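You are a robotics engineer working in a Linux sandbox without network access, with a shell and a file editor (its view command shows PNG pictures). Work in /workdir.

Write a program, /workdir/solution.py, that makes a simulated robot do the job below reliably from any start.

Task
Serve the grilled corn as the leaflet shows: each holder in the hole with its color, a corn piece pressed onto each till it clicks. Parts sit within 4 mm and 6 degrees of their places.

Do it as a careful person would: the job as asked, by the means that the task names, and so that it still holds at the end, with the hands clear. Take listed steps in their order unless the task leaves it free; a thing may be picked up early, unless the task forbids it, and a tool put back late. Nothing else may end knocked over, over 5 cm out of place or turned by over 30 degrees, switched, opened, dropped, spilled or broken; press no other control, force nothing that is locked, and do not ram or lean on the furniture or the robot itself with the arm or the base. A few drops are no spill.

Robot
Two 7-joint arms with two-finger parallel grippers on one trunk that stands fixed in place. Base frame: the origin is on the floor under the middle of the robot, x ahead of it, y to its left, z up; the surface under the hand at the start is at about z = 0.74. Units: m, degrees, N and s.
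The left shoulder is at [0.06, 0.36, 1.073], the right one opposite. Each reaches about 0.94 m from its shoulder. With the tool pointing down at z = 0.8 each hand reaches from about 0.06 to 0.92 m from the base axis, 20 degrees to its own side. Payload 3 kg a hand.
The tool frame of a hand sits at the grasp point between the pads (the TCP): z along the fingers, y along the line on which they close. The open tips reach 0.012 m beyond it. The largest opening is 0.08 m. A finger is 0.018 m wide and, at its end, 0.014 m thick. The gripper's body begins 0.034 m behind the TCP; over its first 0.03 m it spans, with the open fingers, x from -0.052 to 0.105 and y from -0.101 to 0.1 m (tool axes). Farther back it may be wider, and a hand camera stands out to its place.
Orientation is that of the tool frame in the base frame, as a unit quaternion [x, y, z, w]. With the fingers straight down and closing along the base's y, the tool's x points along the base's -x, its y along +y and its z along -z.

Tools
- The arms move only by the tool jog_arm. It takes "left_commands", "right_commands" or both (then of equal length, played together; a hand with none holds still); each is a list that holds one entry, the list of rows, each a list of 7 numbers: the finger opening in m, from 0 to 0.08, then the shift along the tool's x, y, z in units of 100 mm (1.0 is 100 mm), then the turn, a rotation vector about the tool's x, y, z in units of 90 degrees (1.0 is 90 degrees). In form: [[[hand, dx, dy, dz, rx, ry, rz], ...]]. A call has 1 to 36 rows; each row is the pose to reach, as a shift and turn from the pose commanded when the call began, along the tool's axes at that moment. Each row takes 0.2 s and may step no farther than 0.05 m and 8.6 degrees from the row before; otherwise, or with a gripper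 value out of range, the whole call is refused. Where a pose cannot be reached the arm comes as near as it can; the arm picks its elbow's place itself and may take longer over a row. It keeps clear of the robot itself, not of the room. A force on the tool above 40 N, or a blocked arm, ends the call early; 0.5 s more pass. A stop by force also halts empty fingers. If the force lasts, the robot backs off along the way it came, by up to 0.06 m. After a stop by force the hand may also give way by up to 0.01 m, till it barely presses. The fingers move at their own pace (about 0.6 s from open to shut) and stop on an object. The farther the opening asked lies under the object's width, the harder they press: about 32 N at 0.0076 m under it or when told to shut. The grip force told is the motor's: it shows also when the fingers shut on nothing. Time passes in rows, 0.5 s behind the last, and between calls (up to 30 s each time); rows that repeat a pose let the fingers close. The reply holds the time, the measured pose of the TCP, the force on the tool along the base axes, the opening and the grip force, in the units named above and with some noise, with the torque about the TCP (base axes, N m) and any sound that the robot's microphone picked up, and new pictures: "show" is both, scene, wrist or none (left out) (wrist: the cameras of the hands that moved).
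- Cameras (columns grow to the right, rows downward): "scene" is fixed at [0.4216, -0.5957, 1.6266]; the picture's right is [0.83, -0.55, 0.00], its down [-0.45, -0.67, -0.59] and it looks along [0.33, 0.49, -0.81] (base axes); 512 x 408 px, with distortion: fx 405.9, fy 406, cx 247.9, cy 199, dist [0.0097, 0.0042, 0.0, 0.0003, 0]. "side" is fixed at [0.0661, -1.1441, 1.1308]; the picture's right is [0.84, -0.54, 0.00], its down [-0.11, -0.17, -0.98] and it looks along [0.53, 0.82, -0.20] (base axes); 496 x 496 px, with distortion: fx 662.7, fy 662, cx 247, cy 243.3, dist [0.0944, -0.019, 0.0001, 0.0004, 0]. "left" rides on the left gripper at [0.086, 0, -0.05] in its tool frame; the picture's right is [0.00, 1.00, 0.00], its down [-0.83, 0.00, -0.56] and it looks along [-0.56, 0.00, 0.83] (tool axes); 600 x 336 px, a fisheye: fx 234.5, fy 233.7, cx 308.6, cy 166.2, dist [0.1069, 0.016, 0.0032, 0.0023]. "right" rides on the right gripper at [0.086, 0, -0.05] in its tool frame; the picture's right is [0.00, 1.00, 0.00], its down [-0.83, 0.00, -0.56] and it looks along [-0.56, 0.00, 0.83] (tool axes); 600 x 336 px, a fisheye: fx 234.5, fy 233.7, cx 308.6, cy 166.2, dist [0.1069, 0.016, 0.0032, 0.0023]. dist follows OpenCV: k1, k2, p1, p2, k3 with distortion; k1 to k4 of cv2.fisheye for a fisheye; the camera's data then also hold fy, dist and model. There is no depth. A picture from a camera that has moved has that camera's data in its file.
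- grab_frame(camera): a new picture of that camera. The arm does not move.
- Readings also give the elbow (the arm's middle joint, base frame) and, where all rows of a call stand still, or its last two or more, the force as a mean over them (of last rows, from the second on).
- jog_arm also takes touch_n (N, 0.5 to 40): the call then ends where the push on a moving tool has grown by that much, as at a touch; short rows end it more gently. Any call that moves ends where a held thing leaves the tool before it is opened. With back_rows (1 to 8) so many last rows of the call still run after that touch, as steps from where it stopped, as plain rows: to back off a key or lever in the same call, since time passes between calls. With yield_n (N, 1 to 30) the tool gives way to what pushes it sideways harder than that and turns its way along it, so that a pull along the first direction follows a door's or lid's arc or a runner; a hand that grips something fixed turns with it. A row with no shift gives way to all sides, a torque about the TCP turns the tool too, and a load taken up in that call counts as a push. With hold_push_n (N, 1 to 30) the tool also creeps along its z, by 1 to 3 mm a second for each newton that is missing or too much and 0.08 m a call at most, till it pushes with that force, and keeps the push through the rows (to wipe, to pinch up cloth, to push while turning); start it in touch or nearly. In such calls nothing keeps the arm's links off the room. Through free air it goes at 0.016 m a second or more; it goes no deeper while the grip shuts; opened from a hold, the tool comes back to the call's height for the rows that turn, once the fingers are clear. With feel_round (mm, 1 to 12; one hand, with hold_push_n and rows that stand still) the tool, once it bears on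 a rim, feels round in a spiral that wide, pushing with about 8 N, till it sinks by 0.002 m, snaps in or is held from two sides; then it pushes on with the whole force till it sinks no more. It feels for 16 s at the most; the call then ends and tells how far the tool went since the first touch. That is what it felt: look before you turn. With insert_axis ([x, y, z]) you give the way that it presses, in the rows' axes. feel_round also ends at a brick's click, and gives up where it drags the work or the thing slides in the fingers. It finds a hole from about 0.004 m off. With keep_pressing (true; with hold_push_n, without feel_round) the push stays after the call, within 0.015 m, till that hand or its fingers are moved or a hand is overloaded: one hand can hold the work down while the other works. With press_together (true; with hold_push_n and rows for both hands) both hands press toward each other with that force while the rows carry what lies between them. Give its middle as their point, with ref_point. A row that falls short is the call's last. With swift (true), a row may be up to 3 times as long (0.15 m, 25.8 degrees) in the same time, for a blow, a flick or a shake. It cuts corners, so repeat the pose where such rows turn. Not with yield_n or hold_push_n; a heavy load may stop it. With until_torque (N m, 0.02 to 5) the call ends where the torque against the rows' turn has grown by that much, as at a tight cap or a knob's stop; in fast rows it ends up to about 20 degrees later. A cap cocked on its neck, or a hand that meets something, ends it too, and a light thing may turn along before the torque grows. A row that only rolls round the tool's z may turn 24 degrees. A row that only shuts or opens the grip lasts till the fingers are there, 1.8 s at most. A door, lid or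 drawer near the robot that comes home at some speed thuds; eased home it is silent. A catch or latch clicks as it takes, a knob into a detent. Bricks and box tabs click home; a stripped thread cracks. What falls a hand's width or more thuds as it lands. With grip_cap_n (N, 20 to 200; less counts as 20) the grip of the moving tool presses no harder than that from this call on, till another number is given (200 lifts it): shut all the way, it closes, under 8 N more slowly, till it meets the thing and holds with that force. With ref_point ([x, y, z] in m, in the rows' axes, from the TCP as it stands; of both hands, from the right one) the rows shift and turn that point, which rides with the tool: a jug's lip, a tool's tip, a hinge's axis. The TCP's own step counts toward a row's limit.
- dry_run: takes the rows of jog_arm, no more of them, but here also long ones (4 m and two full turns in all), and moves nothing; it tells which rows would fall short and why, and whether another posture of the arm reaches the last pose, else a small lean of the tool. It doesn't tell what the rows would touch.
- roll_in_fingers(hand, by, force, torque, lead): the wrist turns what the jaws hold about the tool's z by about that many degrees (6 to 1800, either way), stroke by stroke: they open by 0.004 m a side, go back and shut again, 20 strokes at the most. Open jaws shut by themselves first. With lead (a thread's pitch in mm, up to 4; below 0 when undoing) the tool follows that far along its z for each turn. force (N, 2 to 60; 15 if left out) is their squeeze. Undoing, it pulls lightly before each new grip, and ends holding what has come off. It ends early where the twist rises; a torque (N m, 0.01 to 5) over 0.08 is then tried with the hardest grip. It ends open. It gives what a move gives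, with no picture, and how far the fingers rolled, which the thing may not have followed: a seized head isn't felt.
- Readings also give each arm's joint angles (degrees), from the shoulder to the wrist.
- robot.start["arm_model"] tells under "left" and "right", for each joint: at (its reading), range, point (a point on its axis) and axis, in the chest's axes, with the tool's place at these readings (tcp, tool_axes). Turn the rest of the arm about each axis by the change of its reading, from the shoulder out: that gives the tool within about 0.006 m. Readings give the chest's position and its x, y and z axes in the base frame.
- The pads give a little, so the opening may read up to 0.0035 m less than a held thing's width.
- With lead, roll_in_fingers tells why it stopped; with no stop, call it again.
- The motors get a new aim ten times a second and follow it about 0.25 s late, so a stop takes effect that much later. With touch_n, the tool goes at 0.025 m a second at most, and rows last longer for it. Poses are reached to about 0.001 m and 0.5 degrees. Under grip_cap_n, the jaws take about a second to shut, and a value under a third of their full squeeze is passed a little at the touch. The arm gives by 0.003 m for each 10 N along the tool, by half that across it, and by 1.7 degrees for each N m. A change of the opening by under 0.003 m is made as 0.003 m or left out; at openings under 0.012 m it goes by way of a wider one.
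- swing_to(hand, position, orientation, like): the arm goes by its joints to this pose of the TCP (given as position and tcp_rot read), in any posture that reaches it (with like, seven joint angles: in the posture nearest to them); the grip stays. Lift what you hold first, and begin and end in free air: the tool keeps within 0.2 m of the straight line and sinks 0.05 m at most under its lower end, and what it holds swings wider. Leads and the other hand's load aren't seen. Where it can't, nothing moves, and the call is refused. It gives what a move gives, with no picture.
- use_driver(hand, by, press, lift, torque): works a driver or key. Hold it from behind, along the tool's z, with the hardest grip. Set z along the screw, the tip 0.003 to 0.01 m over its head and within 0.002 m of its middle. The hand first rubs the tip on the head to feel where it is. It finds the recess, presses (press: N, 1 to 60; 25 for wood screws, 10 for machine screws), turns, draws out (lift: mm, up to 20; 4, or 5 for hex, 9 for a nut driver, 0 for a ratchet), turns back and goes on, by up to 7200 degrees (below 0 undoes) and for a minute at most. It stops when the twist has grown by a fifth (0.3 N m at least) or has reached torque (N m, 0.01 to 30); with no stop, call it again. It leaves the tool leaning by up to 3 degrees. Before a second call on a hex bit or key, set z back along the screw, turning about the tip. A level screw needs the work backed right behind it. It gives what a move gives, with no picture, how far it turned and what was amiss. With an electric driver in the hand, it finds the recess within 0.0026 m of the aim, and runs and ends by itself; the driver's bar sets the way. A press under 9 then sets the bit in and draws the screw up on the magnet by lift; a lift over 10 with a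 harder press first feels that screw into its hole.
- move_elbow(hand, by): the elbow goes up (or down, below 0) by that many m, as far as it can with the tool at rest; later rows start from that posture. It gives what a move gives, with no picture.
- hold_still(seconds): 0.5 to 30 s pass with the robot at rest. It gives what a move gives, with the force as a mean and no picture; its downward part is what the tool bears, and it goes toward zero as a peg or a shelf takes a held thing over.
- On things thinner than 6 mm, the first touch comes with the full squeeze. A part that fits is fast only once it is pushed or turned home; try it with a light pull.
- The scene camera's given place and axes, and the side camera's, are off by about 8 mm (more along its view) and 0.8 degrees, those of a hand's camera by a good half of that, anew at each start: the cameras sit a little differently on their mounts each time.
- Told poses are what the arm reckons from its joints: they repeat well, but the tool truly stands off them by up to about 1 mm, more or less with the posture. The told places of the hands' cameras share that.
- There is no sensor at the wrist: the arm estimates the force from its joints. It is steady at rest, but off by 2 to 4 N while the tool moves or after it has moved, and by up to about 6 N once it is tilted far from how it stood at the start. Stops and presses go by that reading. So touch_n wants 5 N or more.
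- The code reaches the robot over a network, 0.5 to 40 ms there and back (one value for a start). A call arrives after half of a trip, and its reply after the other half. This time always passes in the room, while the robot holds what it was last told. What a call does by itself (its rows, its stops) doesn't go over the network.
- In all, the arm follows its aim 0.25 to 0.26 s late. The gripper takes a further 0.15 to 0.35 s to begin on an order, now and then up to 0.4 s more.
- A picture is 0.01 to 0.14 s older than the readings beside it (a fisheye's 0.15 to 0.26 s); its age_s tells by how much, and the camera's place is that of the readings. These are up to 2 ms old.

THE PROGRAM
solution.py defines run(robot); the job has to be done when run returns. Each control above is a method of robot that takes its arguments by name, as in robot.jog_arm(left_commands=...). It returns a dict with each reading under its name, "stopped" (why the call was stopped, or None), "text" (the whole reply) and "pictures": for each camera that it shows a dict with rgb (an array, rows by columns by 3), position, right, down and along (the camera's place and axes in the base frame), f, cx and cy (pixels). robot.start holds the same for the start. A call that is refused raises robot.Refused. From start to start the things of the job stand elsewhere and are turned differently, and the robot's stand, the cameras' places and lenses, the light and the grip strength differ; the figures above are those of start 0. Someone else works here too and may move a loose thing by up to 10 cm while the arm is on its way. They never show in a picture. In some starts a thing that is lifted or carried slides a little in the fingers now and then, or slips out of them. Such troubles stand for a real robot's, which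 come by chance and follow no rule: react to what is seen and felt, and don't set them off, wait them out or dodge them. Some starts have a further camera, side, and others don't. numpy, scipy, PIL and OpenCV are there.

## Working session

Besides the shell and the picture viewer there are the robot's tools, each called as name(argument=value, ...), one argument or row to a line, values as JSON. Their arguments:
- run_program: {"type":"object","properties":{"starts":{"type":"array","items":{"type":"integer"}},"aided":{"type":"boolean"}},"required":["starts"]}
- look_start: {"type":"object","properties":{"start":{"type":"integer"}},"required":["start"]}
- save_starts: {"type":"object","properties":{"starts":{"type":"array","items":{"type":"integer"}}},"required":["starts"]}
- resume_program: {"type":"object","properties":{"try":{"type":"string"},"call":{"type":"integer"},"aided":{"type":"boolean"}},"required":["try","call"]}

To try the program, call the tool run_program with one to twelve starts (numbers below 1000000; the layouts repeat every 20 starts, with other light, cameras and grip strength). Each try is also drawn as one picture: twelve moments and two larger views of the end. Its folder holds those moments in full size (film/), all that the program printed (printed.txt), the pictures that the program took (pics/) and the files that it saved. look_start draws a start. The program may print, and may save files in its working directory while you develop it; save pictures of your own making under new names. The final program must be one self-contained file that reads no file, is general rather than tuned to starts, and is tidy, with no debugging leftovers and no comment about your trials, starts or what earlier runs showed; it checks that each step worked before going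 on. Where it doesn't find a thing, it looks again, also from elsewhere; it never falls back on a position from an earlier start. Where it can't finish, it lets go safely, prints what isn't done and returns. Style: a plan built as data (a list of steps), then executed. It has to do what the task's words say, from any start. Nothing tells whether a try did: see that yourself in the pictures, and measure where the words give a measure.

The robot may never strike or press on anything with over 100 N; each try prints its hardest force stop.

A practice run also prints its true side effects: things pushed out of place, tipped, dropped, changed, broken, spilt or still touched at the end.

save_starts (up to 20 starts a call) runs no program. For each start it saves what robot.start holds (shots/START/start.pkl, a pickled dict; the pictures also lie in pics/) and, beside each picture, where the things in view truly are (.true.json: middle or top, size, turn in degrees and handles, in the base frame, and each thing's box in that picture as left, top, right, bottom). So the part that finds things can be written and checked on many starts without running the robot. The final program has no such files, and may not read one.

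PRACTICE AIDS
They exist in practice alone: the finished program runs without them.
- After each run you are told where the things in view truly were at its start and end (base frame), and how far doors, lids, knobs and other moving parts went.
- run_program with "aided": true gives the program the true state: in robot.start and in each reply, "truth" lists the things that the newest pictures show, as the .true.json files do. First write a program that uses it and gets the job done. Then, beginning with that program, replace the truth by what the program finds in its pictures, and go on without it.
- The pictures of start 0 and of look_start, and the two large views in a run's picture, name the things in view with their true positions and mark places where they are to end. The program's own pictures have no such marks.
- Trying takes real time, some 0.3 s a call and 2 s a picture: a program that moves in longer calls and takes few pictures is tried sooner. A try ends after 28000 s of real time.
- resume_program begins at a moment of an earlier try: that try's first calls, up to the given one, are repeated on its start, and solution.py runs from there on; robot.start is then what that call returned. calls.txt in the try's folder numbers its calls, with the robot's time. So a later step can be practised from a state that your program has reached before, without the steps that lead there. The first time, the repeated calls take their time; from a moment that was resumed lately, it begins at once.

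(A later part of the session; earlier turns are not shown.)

```bash
cd /workdir; cat src/a_head.py src/b_vision.py
```

```text
"""Serve grilled corn: each holder in the hole of its colour, then a corn piece clicked onto each.

The hand cameras find everything. They are first calibrated on the coloured rings of the stand.
Lengths are in m and angles in degrees, in the robot's base frame unless a name says otherwise.
"""
import copy
import itertools
import math
from collections import Counter
from dataclasses import dataclass, replace
from functools import cached_property

import cv2
import numpy as np
from scipy.optimize import least_squares, linear_sum_assignment
from scipy.spatial.transform import Rotation

UP = np.array([0.0, 0.0, 1.0])
TABLE = 0.74
TRAY_FLOOR, TRAY_RIM, SOCKET_TOP = TABLE + 0.004, TABLE + 0.011, TABLE + 0.024
STAND_LENGTH, STAND_WIDTH, STAND_TOP = 0.31, 0.12, TABLE + 0.047
HOLES = np.array([[-0.12, 0.025, 0], [-0.06, -0.025, 0], [0, 0.025, 0], [0.06, -0.025, 0], [0.12, 0.025, 0]])
HOLE_DEPTH = 0.032
HEAD_TOP = 0.074    # where a corn piece sits on a holder, over the holder's bottom end
COLOURS = ("red", "white", "blue", "green", "purple")
WORK_AREA = ((0.33, 0.92), (-0.72, 0.72))


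class Trouble(Exception):
    """Something did not go as expected; the step may be tried again."""


class Slip(Trouble):
    """The held part is no longer between the fingers."""


# ---------------------------------------------------------------- geometry

def unit(v):
    return v / (np.linalg.norm(v, axis=-1, keepdims=True) + 1e-12)


def dot(a, b):
    return np.sum(a * b, axis=-1, keepdims=True)


def turn(axis, degrees):
    """The rotation matrix about a unit axis."""
    x, y, z = map(float, axis)
    c, s = math.cos(math.radians(degrees)), math.sin(math.radians(degrees))
    k = 1 - c
    return np.array([[k * x * x + c, k * x * y - s * z, k * x * z + s * y],
                     [k * x * y + s * z, k * y * y + c, k * y * z - s * x],
                     [k * x * z - s * y, k * y * z + s * x, k * z * z + c]])


def level(heading):
    """Horizontal unit vector(s) of a heading."""
    a = np.radians(heading)
    return np.stack([np.cos(a), np.sin(a), np.zeros_like(a)], -1)


def heading_of(v):
    return np.degrees(np.arctan2(v[1], v[0]))


def angle_between(a, b):
    return np.degrees(np.arccos(np.clip(np.dot(a, b), -1, 1)))


def at_height(point, z):
    return np.array([point[0], point[1], z])


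def apart(a, b):
    """Horizontal distance."""
    return float(np.hypot(a[0] - b[0], a[1] - b[1]))


def tool_axes(yaw, pitch=0.0):
    """Fingers down; at yaw 0 the camera is on the robot's side; a positive pitch raises the camera."""
    return turn(UP, yaw) @ turn((0, 1, 0), 180 + pitch)


@dataclass(frozen=True)
class Shape:
    """A turned body. Heights count along its axis from the bottom end."""
    rims: tuple       # (height, radius, +1 / -1 for a face that looks up / down, 0 for a flat ring)
    sides: tuple      # (height, radius) where the flanks are looked for
    solid: tuple      # (height, radius) of balls that fill the body
    probe: tuple      # (height, radius) of a place that is sure to show the body's colour
    length: float
    widths: tuple     # what the fingers may read when they hold it


RING = Shape(rims=((0, 0.019, 0), (0, -0.0075, 0)), sides=(), solid=(), probe=(0, 0.013), length=0, widths=())
HOLDER = Shape(rims=((0.0015, 0.0066, -1), (0.062, 0.012, -1), (0.073, 0.012, 1)),
               sides=tuple((h, 0.0068) for h in np.linspace(0.004, 0.05, 10)) + ((0.065, 0.012), (0.069, 0.012)),
               solid=((0.007, 0.008), (0.022, 0.008), (0.037, 0.008), (0.052, 0.008), (0.066, 0.013),
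                      (0.082, 0.004), (0.092, 0.004), (0.102, 0.004), (0.111, 0.003)),
               probe=(0.066, 0.006), length=0.114, widths=(0.0044, 0.0136))
HOLDER_IN_RING = replace(HOLDER, rims=((HOLE_DEPTH, 0.019, 0), *HOLDER.rims[1:]), sides=HOLDER.sides[-2:])
CORN = Shape(rims=((0, 0.023, -1), (0.072, 0.023, 1)),
             sides=tuple((h, 0.0235) for h in np.linspace(0.005, 0.067, 8)),
             solid=((0.016, 0.026), (0.036, 0.026), (0.052, 0.027)),
             probe=(0.036, 0.016), length=0.072, widths=(0.045, 0.049, 0.071))


@dataclass(eq=False)
class Part:
    shape: Shape
    colour: str
    foot: np.ndarray      # middle of the bottom end
    axis: np.ndarray      # from the bottom end to the top
    score: float = 0.0    # how well it matched the pictures, 1 at best
    end_known: bool = False    # for lying corn: whether it was seen which end has the bore

    def at(self, height):
        return self.foot + height * self.axis

    @property
    def middle(self):
        return self.at(self.shape.length / 2)

    @property
    def lying(self):
        return abs(self.axis[2]) < 0.7

    @property
    def leaning(self):
        """Lying, or standing askew."""
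        return abs(self.axis[2]) < 0.985

    def flipped(self):
        return replace(self, foot=self.at(self.shape.length), axis=-self.axis)

    def balls(self):
        return np.array([[*self.at(h), r] for h, r in self.shape.solid])


@dataclass
class Stand:
    centre: np.ndarray    # middle of the top face
    yaw: float
    colours: tuple = ()

    def place(self, points):
        return self.centre + points @ turn(UP, self.yaw).T

    def covers(self, points):
        local = np.abs((points - self.centre) @ turn(UP, self.yaw))
        return (local[..., 0] < STAND_LENGTH / 2) & (local[..., 1] < STAND_WIDTH / 2)

    def hole(self, colour):
        return self.place(HOLES[self.colours.index(colour)])

    def ring(self, colour):
        return Part(RING, colour, self.hole(colour), UP)

    def seat(self, shape, hole, colour):
        """A holder in the hole of one colour, or a corn piece on that holder."""
        return Part(shape, colour, self.hole(hole) + UP * (HEAD_TOP * (shape is CORN) - HOLE_DEPTH), UP)

    def balls(self):
        x, y = np.meshgrid(np.linspace(-1, 1, 17) * (STAND_LENGTH / 2 - 0.007), np.linspace(-1, 1, 7) * (STAND_WIDTH / 2 - 0.007))
        return np.insert(self.place(np.stack([x.ravel(), y.ravel(), np.full(x.size, -0.011)], -1)), 3, 0.012, axis=1)


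def hand_boxes(opening):
    """The hand as boxes (low corner, high corner) in the tool frame; the first four are the fingers."""
    w = opening / 2
    return np.array([[[-0.009, w, -0.012], [0.009, w + 0.014, 0.012]],
                     [[-0.009, -w - 0.014, -0.012], [0.009, -w, 0.012]],
                     [[-0.011, w, -0.034], [0.011, w + 0.027, -0.012]],
                     [[-0.011, -w - 0.027, -0.034], [0.011, -w, -0.012]],
                     [[-0.022, -0.102, -0.06], [0.022, 0.102, -0.034]],
                     [[-0.03, -0.104, -0.11], [0.03, 0.104, -0.06]],
                     [[-0.054, -0.025, -0.085], [-0.02, 0.025, -0.044]],
                     [[0.074, -0.015, -0.085], [0.112, 0.015, -0.048]],
                     [[0.03, -0.015, -0.1], [0.08, 0.015, -0.068]],
                     [[-0.046, -0.095, -0.15], [0.046, 0.095, -0.11]],
                     [[-0.06, -0.06, -0.29], [0.06, 0.06, -0.15]]])


def box_corners(boxes):
    pick = np.array(list(itertools.product((0, 1), repeat=3)))
    return boxes[:, pick, np.arange(3)]


# ---------------------------------------------------------------- pictures

# Hue, its spread and the least saturation.
HUES = {"red": (358, 9, 0.43), "green": (128, 42, 0.25), "blue": (219, 17, 0.30), "purple": (282, 34, 0.18),
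        "wood": (17, 8, 0.20), "yellow": (47, 10, 0.50), "lemon": (58, 12, 0.22)}


def ramp(x, low, high):
    return np.clip((x - low) / (high - low), 0, 1)


def with_round_holes_filled(found):
    contours, tree = cv2.findContours((found > 0.8).astype(np.uint8), cv2.RETR_CCOMP, cv2.CHAIN_APPROX_NONE)
    for i, contour in enumerate(contours):
        if tree[0, i, 3] >= 0 and cv2.contourArea(contour) > 0.8 * cv2.contourArea(cv2.convexHull(contour)):
            cv2.fillPoly(found, [contour], 1.0)
    return found


class Camera:
    """What is learnt about a hand camera: its colour cast, and how it truly sits on its mount."""

    def __init__(self):
        self.gain = None
        self.mount = np.zeros(6)    # shift (m) and turn (rad) in the camera's own axes

    def balance(self, rgb):
        """Scales the colours so that the grey table looks grey."""
        rgb = rgb.astype(np.float32) / 255
        if self.gain is None:
            hsv = cv2.cvtColor(rgb, cv2.COLOR_RGB2HSV)
            self.gain = 0.65 / np.median(rgb[(hsv[..., 1] < 0.2) & (hsv[..., 2] > 0.3)], axis=0)
        return rgb * self.gain


class Picture:
    def __init__(self, shot, camera, tcp, axes, opening):
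        self.shot, self.camera, self.tcp, self.axes, self.opening = shot, camera, tcp, axes, opening
        self.rgb = camera.balance(shot["rgb"])
        self.maps, self.stand = {}, None
        self.clear = self.unhidden()

    def pose(self):
        told = np.array([self.shot[k] for k in ("right", "down", "along")])
        mount = self.camera.mount
        return self.shot["position"] + mount[:3] @ told, cv2.Rodrigues(mount[3:])[0] @ told

    def project(self, points):
        position, axes = self.pose()
        local = (points - position) @ axes.T
        radius = np.hypot(local[..., 0], local[..., 1]) + 1e-9
        angle = np.arctan2(radius, local[..., 2])
        bent = angle * np.polyval([*self.shot["dist"][3::-1], 1.0], angle * angle)
        scale = (bent / radius)[..., None] * [self.shot["f"], self.shot["fy"]]
        return local[..., :2] * scale + [self.shot["cx"], self.shot["cy"]]

    def unhidden(self):
        """1 where the picture shows the room, 0 outside the lens and on the hand's own fingers."""
        mask = np.zeros(self.rgb.shape[:2], np.uint8)
        cv2.circle(mask, (round(self.shot["cx"]), round(self.shot["cy"])), round(1.2 * self.shot["f"]), 1, -1)
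        for corners in box_corners(hand_boxes(self.opening)[:4]):
            pixels = self.project(self.tcp + corners @ self.axes.T)
            cv2.fillConvexPoly(mask, cv2.convexHull(pixels.round().astype(np.int32)), 0)
        mask[-25:] = 0
        return cv2.erode(mask, np.ones((5, 5)), borderValue=0).astype(np.float32)

    def without(self, parts, stand=None):
        """The picture with these parts, and with what lies behind the stand, left out of all matches."""
        rest = copy.copy(self)
        rest.clear, rest.stand = self.clear.copy(), stand
        for ball in (ball for part in parts for ball in part.balls()):
            points = ball[:3] + ball[3] * np.concatenate([level(np.arange(0, 360, 30)), [UP, -UP]])
            cv2.fillConvexPoly(rest.clear, cv2.convexHull(self.project(points).round().astype(np.int32)), 0)
        return rest

    def map(self, colour):
        """How much each pixel looks like the colour, from 0 to 1."""
        if colour not in self.maps:
            rgb = cv2.GaussianBlur(self.rgb, (0, 0), 0.6)
            hue, saturation, value = cv2.split(cv2.cvtColor(rgb, cv2.COLOR_RGB2HSV))
            not_lilac = ramp((rgb[..., ::2].min(-1) - rgb[..., 1]) / (value + 0.01), 0.06, 0.03)
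            if colour == "white":
                found = ramp(saturation, 0.42, 0.30) * ramp(value, 0.28, 0.42) * (1 - self.map("wood")) * not_lilac
            elif colour == "table":
                found = ramp(saturation, 0.40, 0.28) * ramp(value, 0.26, 0.34) * ramp(value, 0.95, 0.85) * not_lilac
            elif colour == "corn":    # where it is over-exposed it looks lemon; its pale core counts too
                glare = ramp(self.shot["rgb"][..., 0].astype(np.float32), 232, 246)
                found = with_round_holes_filled(np.maximum(self.map("yellow"), glare * self.map("lemon")))
            elif colour == "kernels":
                found = np.log(value + 0.05) - cv2.GaussianBlur(np.log(value + 0.05), (0, 0), 6)
            elif colour == "bright":    # white, and lighter than what lies around it
                found = self.map("white") * ramp(cv2.morphologyEx(value, cv2.MORPH_TOPHAT, np.ones((21, 21))) / (value + 0.01), 0.08, 0.18)
            elif colour == "dark":
                found = ramp(value, 0.36, 0.24) * ramp(saturation * value, 0.12, 0.07)
            else:
                centre, spread, least = HUES[colour]
                found = (ramp(np.abs((hue - centre + 180) % 360 - 180), spread + 6, spread)
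                         * ramp(saturation, least, least + 0.15) * ramp(saturation * value, 0.04, 0.09))
            self.maps[colour] = found.astype(np.float32)
        return self.maps[colour]

    def read(self, image, pixels):
        """The image's values at an array of pixels, 0 outside of it."""
        count = pixels.size // 2
        rows = np.resize(pixels.astype(np.float32), (count // 256 + 1, 256, 2))
        values = cv2.remap(image, rows, None, cv2.INTER_LINEAR).reshape(-1, *image.shape[2:])
        return values[:count].reshape(pixels.shape[:-1] + image.shape[2:])

    def shows(self, points, pixels):
        """Whether points, which fall on these pixels, are in view."""
        shown = self.read(self.clear, pixels)
        if self.stand is not None:
            eye = self.pose()[0]
            at_top = eye + (points - eye) * (STAND_TOP - eye[2]) / np.minimum(points[..., 2:] - eye[2], -0.001)
            shown = shown * ~(self.stand.covers(at_top) & (points[..., 2] < STAND_TOP - 0.005))
        return shown

    def seen(self, colour, points):
        """The colour's map at an array of points, and whether they are in view."""
        pixels = self.project(points)
        return self.read(self.map(colour), pixels), self.shows(points, pixels)


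def table_grid(step, z, area=WORK_AREA):
    x, y = np.meshgrid(np.arange(*area[0], step), np.arange(*area[1], step))
    return np.stack([x, y, np.full_like(x, z)], -1)


def seen_in_all(pictures, colour, points):
    """The colour's map at the points, as a mean over the pictures that show them."""
    found, shown = np.array([picture.seen(colour, points) for picture in pictures]).swapaxes(0, 1)
    return (found * shown).sum(0) / (shown.sum(0) + 0.05)


def seen_around(pictures, colour, centres, radius):
    return seen_in_all(pictures, colour, centres[:, None] + radius * level(np.arange(0, 360, 45))).mean(1)


# ---------------------------------------------------------------- matching outlines

def outline(shape, feet, axes, eye):
    """For many poses of a shape: points of its outline as seen from eye, the way out, and which count."""
    feet, axes = feet[:, None], axes[:, None]
    towards = eye - feet
    front = towards - dot(towards, axes) * axes
    reach = np.linalg.norm(front, axis=-1, keepdims=True) + 1e-9
    front = front / reach
    side = np.cross(axes, front)
    around = (np.arange(20)[:, None] + 0.5) * np.pi / 10
    radial = np.cos(around) * front + np.sin(around) * side
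    points, ways, counts = [], [], []
    for height, radius, face in shape.rims:
        points.append(feet + height * axes + radius * radial)
        across, along = dot(eye - points[-1], radial), dot(eye - points[-1], axes)
        ways.append(np.sign(along) * unit(along * radial - across * axes))
< truncated lines 345-377 >
... + (fit * counts).sum(1), weight + counts.sum(1)
    return total, weight


def rating(pictures, part, feet, axes, margin, above=0.0):
    """The mean fit of the outline; poses that are hardly in view rate low."""
    total, weight = match(pictures, part, feet, axes, margin, above)
    return total / np.maximum(weight, 22)


def pixel_size(pictures, point):
    return min(np.linalg.norm(picture.pose()[0] - point) / picture.shot["f"] for picture in pictures)


def search(score, count, span, widest):
    """Coarse-to-fine search over `count` amounts from -1 to 1, where 1 is `span` pixels."""
    steps = 9 if count < 3 else 7
    grid = np.array(list(itertools.product(np.linspace(-1, 1, steps), repeat=count)))
    best, scale = np.zeros(count), 1.0
    while scale * span > 0.15:
        margin = 0 if scale * span < 2.5 else min(max(scale * span / 3, 2.5), widest)
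        amounts = best + scale * grid
        best, scale = amounts[score(amounts, margin).argmax()], scale * 0.4
    return best


def refine(pictures, part, shifts, turns=(), pivot=None, above=0.0, stiffness=0.0):
    """The pose near the part's that fits best. Shifts and turns (rotation vectors) span the search."""
    pivot = part.middle if pivot is None else pivot
    shifts, turns = np.reshape(shifts, (-1, 3)), np.reshape(turns, (-1, 3))
    pixel = pixel_size(pictures, part.middle)
    widest = max(0.7 * min(abs(rim[1]) for rim in part.shape.rims) / pixel, 1.5)

    def poses(amounts):
        rotations = Rotation.from_rotvec(amounts[:, len(shifts):] @ turns, degrees=True)
        return pivot + amounts[:, :len(shifts)] @ shifts + rotations.apply(part.foot - pivot), rotations.apply(part.axis)

    def score(amounts, margin):
        return match(pictures, part, *poses(amounts), margin, above)[0] - stiffness * np.sum(amounts ** 2, 1)

    best = search(score, len(shifts) + len(turns), np.linalg.norm(shifts, axis=1).max() / pixel, widest)
    feet, axes = poses(best[None])
    margin = min(widest, max(3.0, 0.0025 / pixel))
    return replace(part, foot=feet[0], axis=axes[0], score=rating(pictures, part, feet, axes, margin, above)[0])


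def on_table(reach):
    return reach * np.eye(3)[:2]


# ---------------------------------------------------------------- the stand

def locate_stand(pictures, yaws=range(0, 360, 5)):
    """The score and the pose at which a wooden top with five coloured rings fits best."""
    step, half = 0.006, 31
    grid = table_grid(step, STAND_TOP, ((0.2, 1.05), (-0.7, 0.7)))
    wood = seen_in_all(pictures, "wood", grid)
    paint = np.max([seen_in_all(pictures, colour, grid) for colour in COLOURS], axis=0)
    offsets = table_grid(1, 0, ((-half, half + 1),) * 2) * step
    best = (-np.inf, None)
    for yaw in yaws:
        local = offsets @ turn(UP, yaw)
        beyond = np.maximum(np.abs(local[..., 0]) - STAND_LENGTH / 2, np.abs(local[..., 1]) - STAND_WIDTH / 2)
        from_hole = np.linalg.norm(local[:, :, None] - HOLES, axis=-1).min(-1)
        rings, top, border = (from_hole > 0.007) & (from_hole < 0.019), (beyond < 0) & (from_hole > 0.023), abs(beyond - 0.014) < 0.01
        rings, top, border = (mask.astype(np.float32) / mask.sum() for mask in (rings, top, border))
        scores = (cv2.filter2D(wood, -1, top - rings - 0.5 * border, borderType=cv2.BORDER_CONSTANT)
                  + cv2.filter2D(paint, -1, rings - top, borderType=cv2.BORDER_CONSTANT))
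        if scores.max() > best[0]:
            best = (scores.max(), Stand(grid.reshape(-1, 3)[scores.argmax()], yaw))
    return best


def refine_stand(pictures, stand, done):
    """The score and the pose near the given one at which the stand, with what is on it, fits best."""
    parts = [stand.seat(CORN, hole, "corn") if hole in done[CORN]
             else replace(stand.seat(HOLDER, hole, hole), shape=HOLDER_IN_RING) if hole in done[HOLDER]
             else stand.ring(hole) for hole in COLOURS]

    def score(amounts, margin):
        rotations = Rotation.from_rotvec(amounts[:, 2:] * 6 * UP, degrees=True)
        centres, axes = stand.centre + amounts[:, :2] @ on_table(0.012), np.tile(UP, (len(amounts), 1))
        return sum(match(pictures, part, centres + rotations.apply(part.foot - stand.centre), axes, margin)[0] for part in parts)

    best = search(score, 3, 0.012 / pixel_size(pictures, stand.centre), 3.0)
    return score(best[None], 3.0)[0], replace(stand, centre=stand.centre + best[:2] @ on_table(0.012), yaw=stand.yaw + 6 * best[2])


def ring_colours(pictures, stand):
    """The colour of each hole's ring."""
    shares = np.array([seen_around(pictures, colour, stand.place(HOLES), 0.013) for colour in COLOURS]).T
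    return tuple(COLOURS[i] for i in linear_sum_assignment(-shares)[1])


def sight_rings(picture, stand, reach):
    """The rings that are plain to see near their expected places, as (hole's number, ring)."""
    rings = [refine([picture], stand.ring(colour), on_table(reach)) for colour in stand.colours]
    return [(i, ring) for i, ring in enumerate(rings) if ring.score > 0.7
            and picture.seen("wood", ring.foot + 0.02 * level(np.arange(0, 360, 30))[None])[1].min() > 0.9]


def calibrate(camera, pictures, stand):
    """Fits the camera's mount and the stand's pose to several views; also gives the misfit in pixels."""
    sightings = []

    def misfit(x):
        camera.mount = x[:6]
        holes = Stand(x[6:9], x[9]).place(HOLES)
        errors = [(picture.project(holes[numbers]) - pixels).ravel() for picture, numbers, pixels in sightings]
        return np.concatenate([*errors, x[:3] / 0.02, x[3:6] / 0.025, [(x[8] - STAND_TOP) / 0.001]])

    for reach in (0.016, 0.005):
        sightings.clear()
        for picture in pictures:
            rings = sight_rings(picture, stand, reach)
            if rings:
                sightings.append((picture, [i for i, _ in rings], picture.project(np.array([r.foot for _, r in rings]))))
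        if sum(len(numbers) for _, numbers, _ in sightings) < 12:
            return stand, np.inf
        fit = least_squares(misfit, [*camera.mount, *stand.centre, stand.yaw], loss="soft_l1", f_scale=0.5,
                            x_scale=[0.001] * 9 + [0.1])
        camera.mount, stand = fit.x[:6], replace(stand, centre=fit.x[6:9], yaw=fit.x[9])
    return stand, np.percentile(np.abs(fit.fun[:-7]), 85)


# ---------------------------------------------------------------- holders and corn

def resting(shape, spots, heading=None):
    """Feet and axes of a shape that stands, or lies along a heading, with its probe over spots of a floor."""
    if heading is None:
        return spots, np.broadcast_to(UP, spots.shape)
    axis, height = (level(heading), 0.0235) if shape is CORN else (unit(level(heading) + 0.08 * UP), 0.012)
    return spots + height * UP - shape.probe[0] * axis, np.broadcast_to(axis, spots.shape)


def sunk(part):
    """How deep a holder stands in a socket or a hole."""
    if part.shape is HOLDER and not part.lying:
        for bottom, top in ((TRAY_FLOOR, SOCKET_TOP), (STAND_TOP - HOLE_DEPTH, STAND_TOP)):
            if abs(part.foot[2] - bottom) < 0.003:
                return top - bottom
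    return 0.0


def in_shadow(part):
    """A lying holder shows little colour in the shadow of the hand that comes for it."""
    return part.shape is HOLDER and part.lying


def hidden_under(part):
    """Under this height a standing holder is inside something, or takes on the colour of its floor."""
    return part.foot[2] + max(1.1 * sunk(part), 0.02) if part.shape is HOLDER and not part.lying else 0.0


def settle(pictures, part, reach):
    """Refines the pose of a part that rests on something."""
    return refine(pictures, part, on_table(reach), [14 * UP] if part.lying else [], above=hidden_under(part))


def settle_propped(pictures, part):
    """The part as it is or, if that fits better, propped up on something like the rim of a tray."""
    if part.score > 0.88 or not (part.lying or part.shape is CORN):
        return part
    middle, axis, half, chance = part.middle, part.axis, part.shape.length / 2, np.random.default_rng(0)
    for spread in 0.005 * 0.8 ** np.arange(9):
        middles, axes = middle + chance.normal(0, spread, (200, 3)), unit(axis + chance.normal(0, 35 * spread, (200, 3)))
        best = np.argsort(-rating(pictures, part, middles - half * axes, axes, 2.0))[:10]
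        middle, axis = middles[best].mean(0), unit(axes[best].mean(0))
    propped = settle(pictures, replace(part, foot=middle - half * axis, axis=axis), 0.002)
    return propped if propped.score > part.score + 0.03 and propped.leaning and middle[2] > part.middle[2] - 0.003 else part


def overlap(a, b):
    first, second = a.balls(), b.balls()
    distances = np.linalg.norm(first[:, None, :3] - second[:, :3], axis=-1)
    return np.any(distances < 0.72 * (first[:, 3:] + second[:, 3]))


def distinct(parts, most):
    """The best parts that match well enough and do not overlap."""
    found = []
    for part in sorted(parts, key=lambda p: -p.score):
        if part.score > 0.55 and not any(overlap(part, other) for other in found):
            found.append(part)
    return found[:most]


def guesses(pictures, shape, colour, floor, headings):
    """The best poses over the spots of a floor: standing (the heading None) or lying along the headings."""
    height, radius = shape.probe
    feet, axes = resting(shape, floor, headings[0])
    centres, key = feet + height * axes, "bright" if colour == "white" else colour
    likely = seen_in_all(pictures, key, centres + radius * level(0)) > 0.3
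    likely[likely] = seen_around(pictures, key, centres[likely], radius) > 0.45
    for heading in headings:
        feet, axes = resting(shape, floor[likely], heading)
        feet = feet[seen_in_all(pictures, colour, feet + 0.03 * axes) > 0.4]
        if len(feet):
            model = Part(shape, colour, feet[0], axes[0])
            scores = rating(pictures, model, feet, axes[:len(feet)], 3.0 if shape is CORN else 2.0, hidden_under(model))
            yield from (replace(model, foot=feet[i], score=scores[i]) for i in np.argsort(-scores)[:400] if scores[i] > 0.1)


def find_parts(pictures, shape, colour, floor, most, lying=True):
    """Candidates for the parts of one colour that rest on a floor. A lying corn piece may be end for end."""
    left = list(guesses(pictures, shape, colour, floor, [None]))
    if lying:
        left += guesses(pictures, shape, colour, floor, range(0, 180, 15) if shape is CORN else range(0, 360, 10))
    left.sort(key=lambda guess: -guess.score)
    tried = []
    while left and len(tried) < 2 * most + 2:
        guess = left[0]
        tried.append(settle_propped(pictures, settle(pictures, guess, 0.008)))
        left = [g for g in left if g.lying != guess.lying or apart(g.middle, guess.middle) > 0.028]
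    return tried


def holder_in_hand(picture, holder):
    """The pose of a held holder, which may have slid down between the pads or swung about them.

    The rims tell that; the flanks only tell the place along the line on which the fingers close.
    """
    def fit(slid, swung, play):
        swing = turn(closing, swung)
        rims = replace(holder, shape=replace(HOLDER, sides=()), axis=swing @ holder.axis,
                       foot=picture.tcp + swing @ (holder.at(-slid) - picture.tcp))
        rims = refine([picture], rims, [0.0004 * play * np.cross(closing, rims.axis), 0.003 * rims.axis],
                      [play * closing], picture.tcp, stiffness=1.0)
        return refine([picture], replace(rims, shape=HOLDER), [0.002 * closing])

    closing, slides = picture.axes[:, 1], np.arange(0.006, 0.031, 0.005)
    best = fit(0, 0, 2.5)
    for guesses in ([(slid, 0, 0.3) for slid in slides], [(slid, 0, 3) for slid in slides],
                    [(0, swung, 2.5) for swung in (-8, -4, 4, 8)]):
        if best.score < 0.9:    # the plainer explanation stands unless another fits clearly better
            other = max((fit(*guess) for guess in guesses), key=lambda part: part.score)
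            best = other if other.score > best.score + 0.04 else best
    return best


def corn_in_hand(picture, before, corn):
    """The pose of a held corn piece, from its kernels as the picture before the grip showed them."""
    def pattern(of, points):
        pixels = of.project(of.tcp + points @ of.axes.T)
        values = of.read(of.map("kernels"), pixels)
        return unit(values - values.mean(-1, keepdims=True))

    foot, axis = (corn.foot - before.tcp) @ before.axes, corn.axis @ before.axes
    eye, closing = (before.pose()[0] - before.tcp) @ before.axes - foot, np.array([0.0, 1.0, 0.0])
    front, across = unit(eye - np.dot(eye, axis) * axis), np.cross(closing, axis)
    height, around = (grid.reshape(-1, 1) for grid in np.meshgrid(np.arange(0.003, 0.07, 0.0016), np.arange(-0.7, 0.71, 0.1)))
    points = foot + height * axis + 0.0225 * (np.cos(around) * front + np.sin(around) * np.cross(axis, front))
    points = points[before.seen("corn", before.tcp + points @ before.axes.T)[1] > 0.9]
    known, ways = pattern(before, points), np.array([axis, closing, across]) / 1000

    def shifted(amounts, what):
        """Amounts: mm along the piece, along the closing line and across, and degrees about that line."""
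        rotations = Rotation.from_rotvec(amounts[:, 3:] * closing, degrees=True).as_matrix()
        return what @ rotations.swapaxes(1, 2) + (amounts[:, :3] @ ways)[:, None]

    def misfit(amounts):
        return np.concatenate([pattern(picture, shifted(amounts[None], points))[0] - known, amounts / [300, 300, 20, 300]])

    grid = np.array(list(itertools.product(np.arange(-30, 6.1, 1.2), np.arange(-4.5, 4.6, 1.5), [0], np.arange(-9, 9.1, 1))))
    likeness = np.concatenate([pattern(picture, shifted(some, points)) @ known for some in np.array_split(grid, 40)])
    firsts = grid[np.argsort(-likeness)[:8]]
    best = min((least_squares(misfit, first, jac=slopes(misfit)) for first in firsts), key=lambda fit: fit.cost)
    ends = shifted(best.x[None], np.array([foot, foot + axis]))[0]
    return replace(corn, foot=picture.tcp + picture.axes @ (ends[0] * [1, 0, 1]), axis=picture.axes @ (ends[1] - ends[0]),
                   score=1 - best.cost)


def slopes(function, step=0.15):
    return lambda x: np.array([function(x + d) - function(x - d) for d in step * np.eye(len(x))]).T / (2 * step)


def bore_darkness(picture, centre, normal):
    """How much darker the middle of a corn piece's end face is than the core around it."""
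    across = unit(np.cross(normal, picture.pose()[0] - centre))
    a, b = np.meshgrid(*[np.arange(-0.012, 0.0121, 0.001)] * 2)
    points = centre + a[..., None] * across + b[..., None] * np.cross(normal, across)
    light = cv2.GaussianBlur(picture.read(picture.rgb, picture.project(points)).mean(-1), (0, 0), 1.2)
    radius = np.hypot(a, b)
    return 1 - light[radius < 0.005].min() / np.median(light[abs(radius - 0.009) < 0.002])
```

```bash
cd /workdir; cat src/c_arm.py src/d_plan.py
```

```text
# ---------------------------------------------------------------- arms

REACH = 0.795    # from the shoulder to the wrist


@dataclass(frozen=True)
class Pose:
    tcp: np.ndarray
    yaw: float
    pitch: float = 0.0

    @cached_property
    def axes(self):
        return tool_axes(self.yaw, self.pitch)

    @property
    def wrist(self):
        return self.tcp - 0.207 * self.axes[:, 2]

    def raised(self, by):
        return replace(self, tcp=self.tcp + by * UP)

    def backed(self, by):
        return replace(self, tcp=self.tcp - by * self.axes[:, 2])

    def at_height(self, z):
        return replace(self, tcp=at_height(self.tcp, z))

    def towards(self, other, share):
        return Pose(self.tcp + share * (other.tcp - self.tcp), self.yaw + share * (other.yaw - self.yaw),
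                    self.pitch + share * (other.pitch - self.pitch))


@dataclass(frozen=True)
class Grip:
    """How a part sits in the hand: its foot in the tool frame, and the pitch at which it is upright."""
    foot: tuple
    lean: float

    @classmethod
    def at(cls, height, lean, short=0.0):
        """The grip at that height on the part, with the TCP stopping short of its axis."""
        return cls(tuple(short * UP - height * cls((), lean).axis), lean)

    @classmethod
    def of(cls, part, tcp, axes):
        axis = part.axis @ axes
        return cls(tuple((part.foot - tcp) @ axes), np.degrees(np.arctan2(axis[0], -axis[2])))

    @property
    def axis(self):
        return np.array([np.sin(np.radians(self.lean)), 0, -np.cos(np.radians(self.lean))])

    def shut_on(self, part, tcp, axes):
        """The grip that results when the fingers shut on the part, which brings it to their middle."""
        grip = self.of(part, tcp, axes)
        return replace(grip, foot=(grip.foot[0], 0.0, grip.foot[2]))

    def holding(self, part, tcp, axes):
        return replace(part, foot=tcp + axes @ self.foot, axis=axes @ self.axis)

    def pose(self, part, yaw):
        """The hand's pose on a part, at the yaw nearest to the given one that suits the part's axis."""
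        if part.leaning:
            yaw += (heading_of(part.axis) - yaw + 90) % 180 - 90
        tilt = np.degrees(np.arctan2(part.axis @ level(yaw), part.axis[2]))
        pitch = (self.lean + tilt + 180) % 360 - 180
        return Pose(part.foot - tool_axes(yaw, pitch) @ self.foot, yaw, pitch)


@dataclass(frozen=True)
class EndGrip(Grip):
    """On the two ends of a lying corn piece, which leaves the hand's pitch free."""
    foot: tuple = (0.0, -CORN.length / 2, 0.0)
    lean: float = 90
    pitch: float = 0.0

    @property
    def axis(self):
        return np.array([0.0, 1.0, 0.0])

    def shut_on(self, part, tcp, axes):
        return self

    def pose(self, part, yaw):
        return Pose(part.middle + 0.003 * UP, yaw + (heading_of(part.axis) - yaw) % 180 - 90, self.pitch)


class Arm:
    def __init__(self, robot, side):
        self.robot, self.side, self.camera = robot, side, Camera()
        model, chest = robot.start["arm_model"][side], np.array(robot.start["chest axes"])
        self.model = {key: np.array(model[key]) @ chest for key in ("point", "axis", "tcp", "tool_axes")}
        self.model["axis"] = unit(self.model["axis"])
        for key in ("point", "tcp"):
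            self.model[key] += robot.start["chest position"]
        self.zero, self.limits = np.array(model["at"]), np.array(model["range"])
        self.shoulder, self.sense = self.model["point"][0], np.sign(self.model["axis"][0][2])
        self.pose = Pose(np.zeros(3), 0.0)
        self.read(robot.start)
        self.opening, self.clicks, self.bumps = min(self.width, 0.08), 0, 0

    # -- what the arm can reach

    def azimuth(self, point):
        return heading_of(point - self.shoulder)

    def stretch(self, pose):
        return np.linalg.norm(pose.wrist - self.shoulder)

    def drawn_in(self, pose):
        """The pose or, if that is out of reach, the nearest one at the same height that is not."""
        arm = pose.wrist - self.shoulder
        excess = np.hypot(arm[0], arm[1]) - np.sqrt((REACH - 0.0005) ** 2 - arm[2] ** 2)
        return replace(pose, tcp=pose.tcp - max(excess, 0) * level(heading_of(arm)))

    def forward(self, joints):
        rotation, shift, points, axes = np.eye(3), np.zeros(3), [], []
        for point, axis, angle in zip(self.model["point"], self.model["axis"], joints - self.zero):
            points.append(rotation @ point + shift)
            axes.append(rotation @ axis)
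            rotation = rotation @ turn(axis, angle)
            shift = points[-1] - rotation @ point
        return rotation @ self.model["tcp"] + shift, rotation @ self.model["tool_axes"].T, np.array(points), np.array(axes)

    def joints_for(self, pose):
        """The joint angles for a pose with the elbow on top, or None."""
        if self.stretch(pose) > REACH:
            return None
        azimuth, free, goal = self.azimuth(pose.tcp), [0, 1, 3, 4, 5, 6], pose.axes
        joints = np.array([self.sense * azimuth, 25, 0, 100, 0, 55, self.sense * (azimuth - pose.yaw)])
        for _ in range(30):
            tcp, axes, points, joint_axes = self.forward(joints)
            error = np.concatenate([pose.tcp - tcp, 0.3 * cv2.Rodrigues(goal @ axes.T)[0][:, 0]])
            if np.linalg.norm(error) < 0.0005:
                return joints
            jacobian = np.hstack([np.cross(joint_axes, tcp - points), 0.3 * joint_axes])[free]
            step = np.degrees(np.linalg.solve(jacobian @ jacobian.T + 1e-4 * np.eye(6), jacobian @ error))
            joints[free] += step * min(1, 20 / np.abs(step).max())
        return None

    def forearm_for(self, pose):
        """Points from the wrist to the elbow at a pose; None if a joint is near its limit, or the elbow nearly straight."""
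        joints = self.joints_for(pose)
        if joints is None or np.any(joints < self.limits[:, 0] + 10) or np.any(joints > self.limits[:, 1] - 10):
            return None
        calm = abs(joints[4]) < (100 if joints[5] > 14 else 15)    # a straight wrist must not bend sideways
        return np.linspace(*self.forward(joints)[2][[5, 3]], 5) if joints[3] > 49 and calm else None

    # -- moving

    def read(self, reply):
        self.tcp, self.width = np.array(reply[self.side + "_position"]), reply[self.side + "_width"]
        self.axes, self.joints = Rotation.from_quat(reply[self.side + "_tcp_rot"]).as_matrix(), reply[self.side + "_joint angles"]
        yaw = self.pose.yaw + (heading_of(self.axes[:, 1]) - 90 - self.pose.yaw + 180) % 360 - 180
        self.pose = Pose(self.tcp, yaw, np.degrees(np.arctan2(self.axes[2, 0], -self.axes[2, 2])))

    def command(self, control, **arguments):
        try:
            reply = control(**arguments)
        except self.robot.Refused as refusal:
            raise Trouble(f"a move was refused: {refusal}") from refusal
        self.read(reply)
        self.clicks += "snap" in reply["text"]
        if "left the tool" in (reply["stopped"] or ""):
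            raise Slip("the part slipped out of the fingers")
        return reply

    def jog(self, rows, **options):
        commands = {self.side + "_commands": [[[float(v) for v in (self.opening, *row)] for row in rows]]}
        return self.command(self.robot.jog_arm, **commands, **options)

    def straighten(self):
        """The elbow drifts sideways over many moves; this brings it back on top while the hand stays."""
        like = self.joints_for(self.pose) if abs(self.joints[2]) > 12 else None
        if like is not None and abs(like[0] - self.joints[0]) < 90:
            self.command(self.robot.swing_to, hand=self.side, position=self.tcp.tolist(),
                         orientation=Rotation.from_matrix(self.axes).as_quat().tolist(), like=like.tolist())

    def still(self, rows, **options):
        return self.jog([[0] * 6] * rows, **options)

    def slide(self, goal, step=0.035, **options):
        """Goes straight towards a pose until it is there or is stopped; gives the last reply."""
        while True:
            start = self.pose
            turning = np.hypot(goal.yaw - start.yaw, goal.pitch - start.pitch)
            count = int(max((np.linalg.norm(goal.tcp - start.tcp) + 0.0026 * turning) / step, turning / 7)) + 1
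            poses = [self.drawn_in(start.towards(goal, i / count)) for i in range(1, min(count, 24) + 1)]
            reply = self.jog([[*(pose.tcp - self.tcp) @ self.axes * 10,
                               *Rotation.from_matrix(self.axes.T @ pose.axes).as_rotvec(degrees=True) / 90]
                              for pose in poses], **options)
            if reply["stopped"] or count <= 24 or np.linalg.norm(self.tcp - poses[-1].tcp) > 0.02:
                return reply

    def move(self, goal, within=0.004, step=0.035):
        """Goes to a pose through free air."""
        goal = self.drawn_in(goal)
        for _ in range(3):
            stopped = self.slide(goal, step)["stopped"]
            if stopped:
                self.bumps += 1
                raise Trouble(f"the {self.side} arm was stopped: {stopped}")
            askew = Rotation.from_matrix(self.axes.T @ goal.axes).magnitude()
            if np.linalg.norm(goal.tcp - self.tcp) < within and askew < 8 * within:
                return
        if np.linalg.norm(goal.tcp - self.tcp) > 0.004 or askew > 0.04:
            raise Trouble(f"the {self.side} arm falls short of a pose")

    def rise(self):
        """Goes straight up, over everything on the table."""
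        if self.tcp[2] < 0.96:
            self.slide(self.pose.at_height(0.98), 0.025)

    def feel_towards(self, goal, force=7, step=0.005):
        """Goes slowly to a pose; tells whether it touched something on the way."""
        return bool(self.slide(goal, step, touch_n=force)["stopped"])

    def lower(self, goal, within):
        """Comes down gently over a pose, and then goes to it exactly."""
        self.move(goal.at_height(max(self.tcp[2], goal.tcp[2])))
        if self.feel_towards(goal):
            raise Trouble("the part met something on its way down")
        self.move(goal, within)

    def fingers(self, opening):
        if opening != self.opening:
            self.opening = opening
            self.still(2)

    def release(self):
        self.fingers(min(self.width + 0.02, 0.08))

    def press_down(self, force, rows, **options):
        self.still(rows, hold_push_n=force, insert_axis=[float(v) for v in -UP @ self.axes], **options)

    def look(self):
        reply = self.still(1, show="wrist")
        return Picture(reply["pictures"][self.side], self.camera, self.tcp, self.axes, self.width)


# ---------------------------------------------------------------- choosing grips and routes

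def spike_grip(lean, short=0.0):
    """On a holder's spike, with the finger tips just clear of the head."""
    a = np.radians(abs(lean))
    return Grip.at(HEAD_TOP + 0.0015 + 0.012 * np.cos(a) + 0.009 * np.sin(a), lean, short)


# Small leans lengthen the reach; large ones turn a part between lying and standing.
GRIPS = {HOLDER: [spike_grip(lean) for lean in (0, -8, -14, -20)]
         + [spike_grip(lean, 0.002) for lean in (-41, 65)] + [Grip.at(0.04, lean, 0.005) for lean in (-110, -90, 90)],
         CORN: [Grip.at(0.052, lean) for lean in (0, -8, -14, -20)]
         + [Grip.at(0.052, lean, 0.004) for lean in (-41, 65)]
         + [Grip.at(0.036, lean, 0.002) for lean in (-110, -90, 90)] + [Grip.at(0.02, 139, 0.004)]}
END_GRIPS = [EndGrip(pitch=pitch) for pitch in (0, -20, 20, -35, 35)]
OPEN_TO_PICK = {HOLDER: 0.03, CORN: 0.08}
OPEN_TO_LEAVE = {HOLDER: 0.025, CORN: 0.066}
LOOK_BACK = {HOLDER: 0.07, CORN: 0.085}    # how far the hand stands back for its look before a pick


@dataclass(eq=False)
class Transfer:
    """One pick and place: to a hole of the stand or, with no hole, to a spot on the table."""
    arm: Arm
    grip: Grip
    part: Part
    pick: Pose
    goal: Part
    place: Pose
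    hole: str
    first_sight: tuple = ()    # the picture just before the grip, and the part in it
    troubles: int = 0


class Planner:
    """Finds hand poses that are in reach and clear of the things on the table."""

    def __init__(self, balls, clutter, far, left):
        self.balls, self.clutter, self.far, self.left = balls, clutter, far, left
        self.known = {}

    @staticmethod
    def gap(pose, boxes, balls):
        local = (balls[:, :3] - pose.tcp) @ pose.axes
        outside = np.maximum(np.maximum(boxes[:, None, 0] - local, local - boxes[:, None, 1]), 0)
        return np.min(np.linalg.norm(outside, axis=-1) - balls[:, 3], initial=1.0)

    def room(self, points):
        """How far the points keep from the leaflet, which leans back behind the work, and from the wall on the left."""
        return min(np.min(self.far + 0.36 * (points[..., 2] - TABLE) - points[..., 0]), np.min(self.left - points[..., 1]))

    def clearance(self, pose, opening):
        boxes = hand_boxes(opening)
        corners = pose.tcp + box_corners(boxes) @ pose.axes.T
        if corners[:4, :, 2].min() < TABLE + 0.001 or corners[4:, :, 2].min() < TRAY_RIM + 0.002:
            return 0.0
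        return min(self.gap(pose, boxes, self.balls), self.room(corners) + 0.01)

    def in_reach(self, arm, pose):
        forearm = arm.forearm_for(pose)
        if forearm is None:
            return False
        gaps = np.min(np.linalg.norm(self.balls[:, :3] - forearm[:, None], axis=-1) - self.balls[:, 3], axis=1)
        return forearm[0, 2] > TABLE + 0.14 and self.room(forearm[0]) > 0.07 and gaps[0] > 0.13 and gaps.min() > 0.09

    def allows(self, arm, pose):
        return self.clearance(pose, arm.opening) > 0.01 and self.in_reach(arm, pose)

    def best_pose(self, arm, part, grip, picking):
        """The (cost, pose) at which to pick up or to put down the part, or None."""
        key = (arm, part, grip, picking)
            self.known[key] = self.seek_pose(*key)

    def seek_pose(self, arm, part, grip, picking):
        azimuth = arm.azimuth(part.middle)
        opening = (OPEN_TO_PICK if picking else OPEN_TO_LEAVE)[part.shape]
        options = []
        for turned in range(-180, 181, 180) if part.leaning else range(-195, 196, 15):
            pose = grip.pose(part, azimuth + turned)
            if not -43 < pose.pitch < 68:
                continue
            way = [pose, pose.backed(LOOK_BACK[part.shape]) if picking else pose.raised(0.06), pose.raised(0.12)]
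            clearance = min(self.clearance(p, opening) for p in way[:2])
            if clearance > 0.003:
                brushes = self.gap(pose, hand_boxes(opening), self.clutter) < 0
                cost = (abs(pose.yaw - azimuth) / 90 + abs(pose.pitch) / 12 + 12 * ramp(clearance, 0.014, 0) ** 2
                        + 3 * brushes + 0.6 * ramp(arm.stretch(pose), 0.7, REACH))
                options.append((cost, way))
        for cost, way in sorted(options, key=lambda option: option[0]):
            if all(self.in_reach(arm, pose) for pose in way):
                return cost, way[0]
        return None

    def transfer(self, holds, part, goal, hole):
        """The (cost, transfer) of the cheapest pick and place, with one (arm, grip) of the holds, to the goal."""
        best = (np.inf, None)
        if hole and part.shape is CORN and part.leaning:    # it is first stood up, and then gripped squarely
            return best
        for arm, grip in holds:
            if abs(grip.lean) > 25 and not (part.lying or goal.lying):
                continue
            if sum(abs(grip.pose(p, 0).pitch) for p in (part, goal) if not p.leaning) / 12 >= best[0]:
                continue
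            pick = self.best_pose(arm, part, grip, picking=True)
            place = pick and self.best_pose(arm, goal, grip, picking=False)
            if place and pick[0] + place[0] < best[0]:
                best = (pick[0] + place[0], Transfer(arm, grip, part, pick[1], goal, place[1], hole))
        return best[0] + 3 * apart(part.middle, goal.middle), best[1]

    def route(self, holds, part, stages):
        """The (cost, first transfer) of the cheapest route through one (pose, hole or None) of each stage."""
        best = (np.inf, None)
        for stop, hole in stages[0]:
            cost, leg = self.transfer(holds, part, stop, hole)
            if cost < best[0] and len(stages) > 1:
                cost += self.route(holds, stop, stages[1:])[0]
            if cost < best[0]:
                best = (cost, leg)
        return best
```

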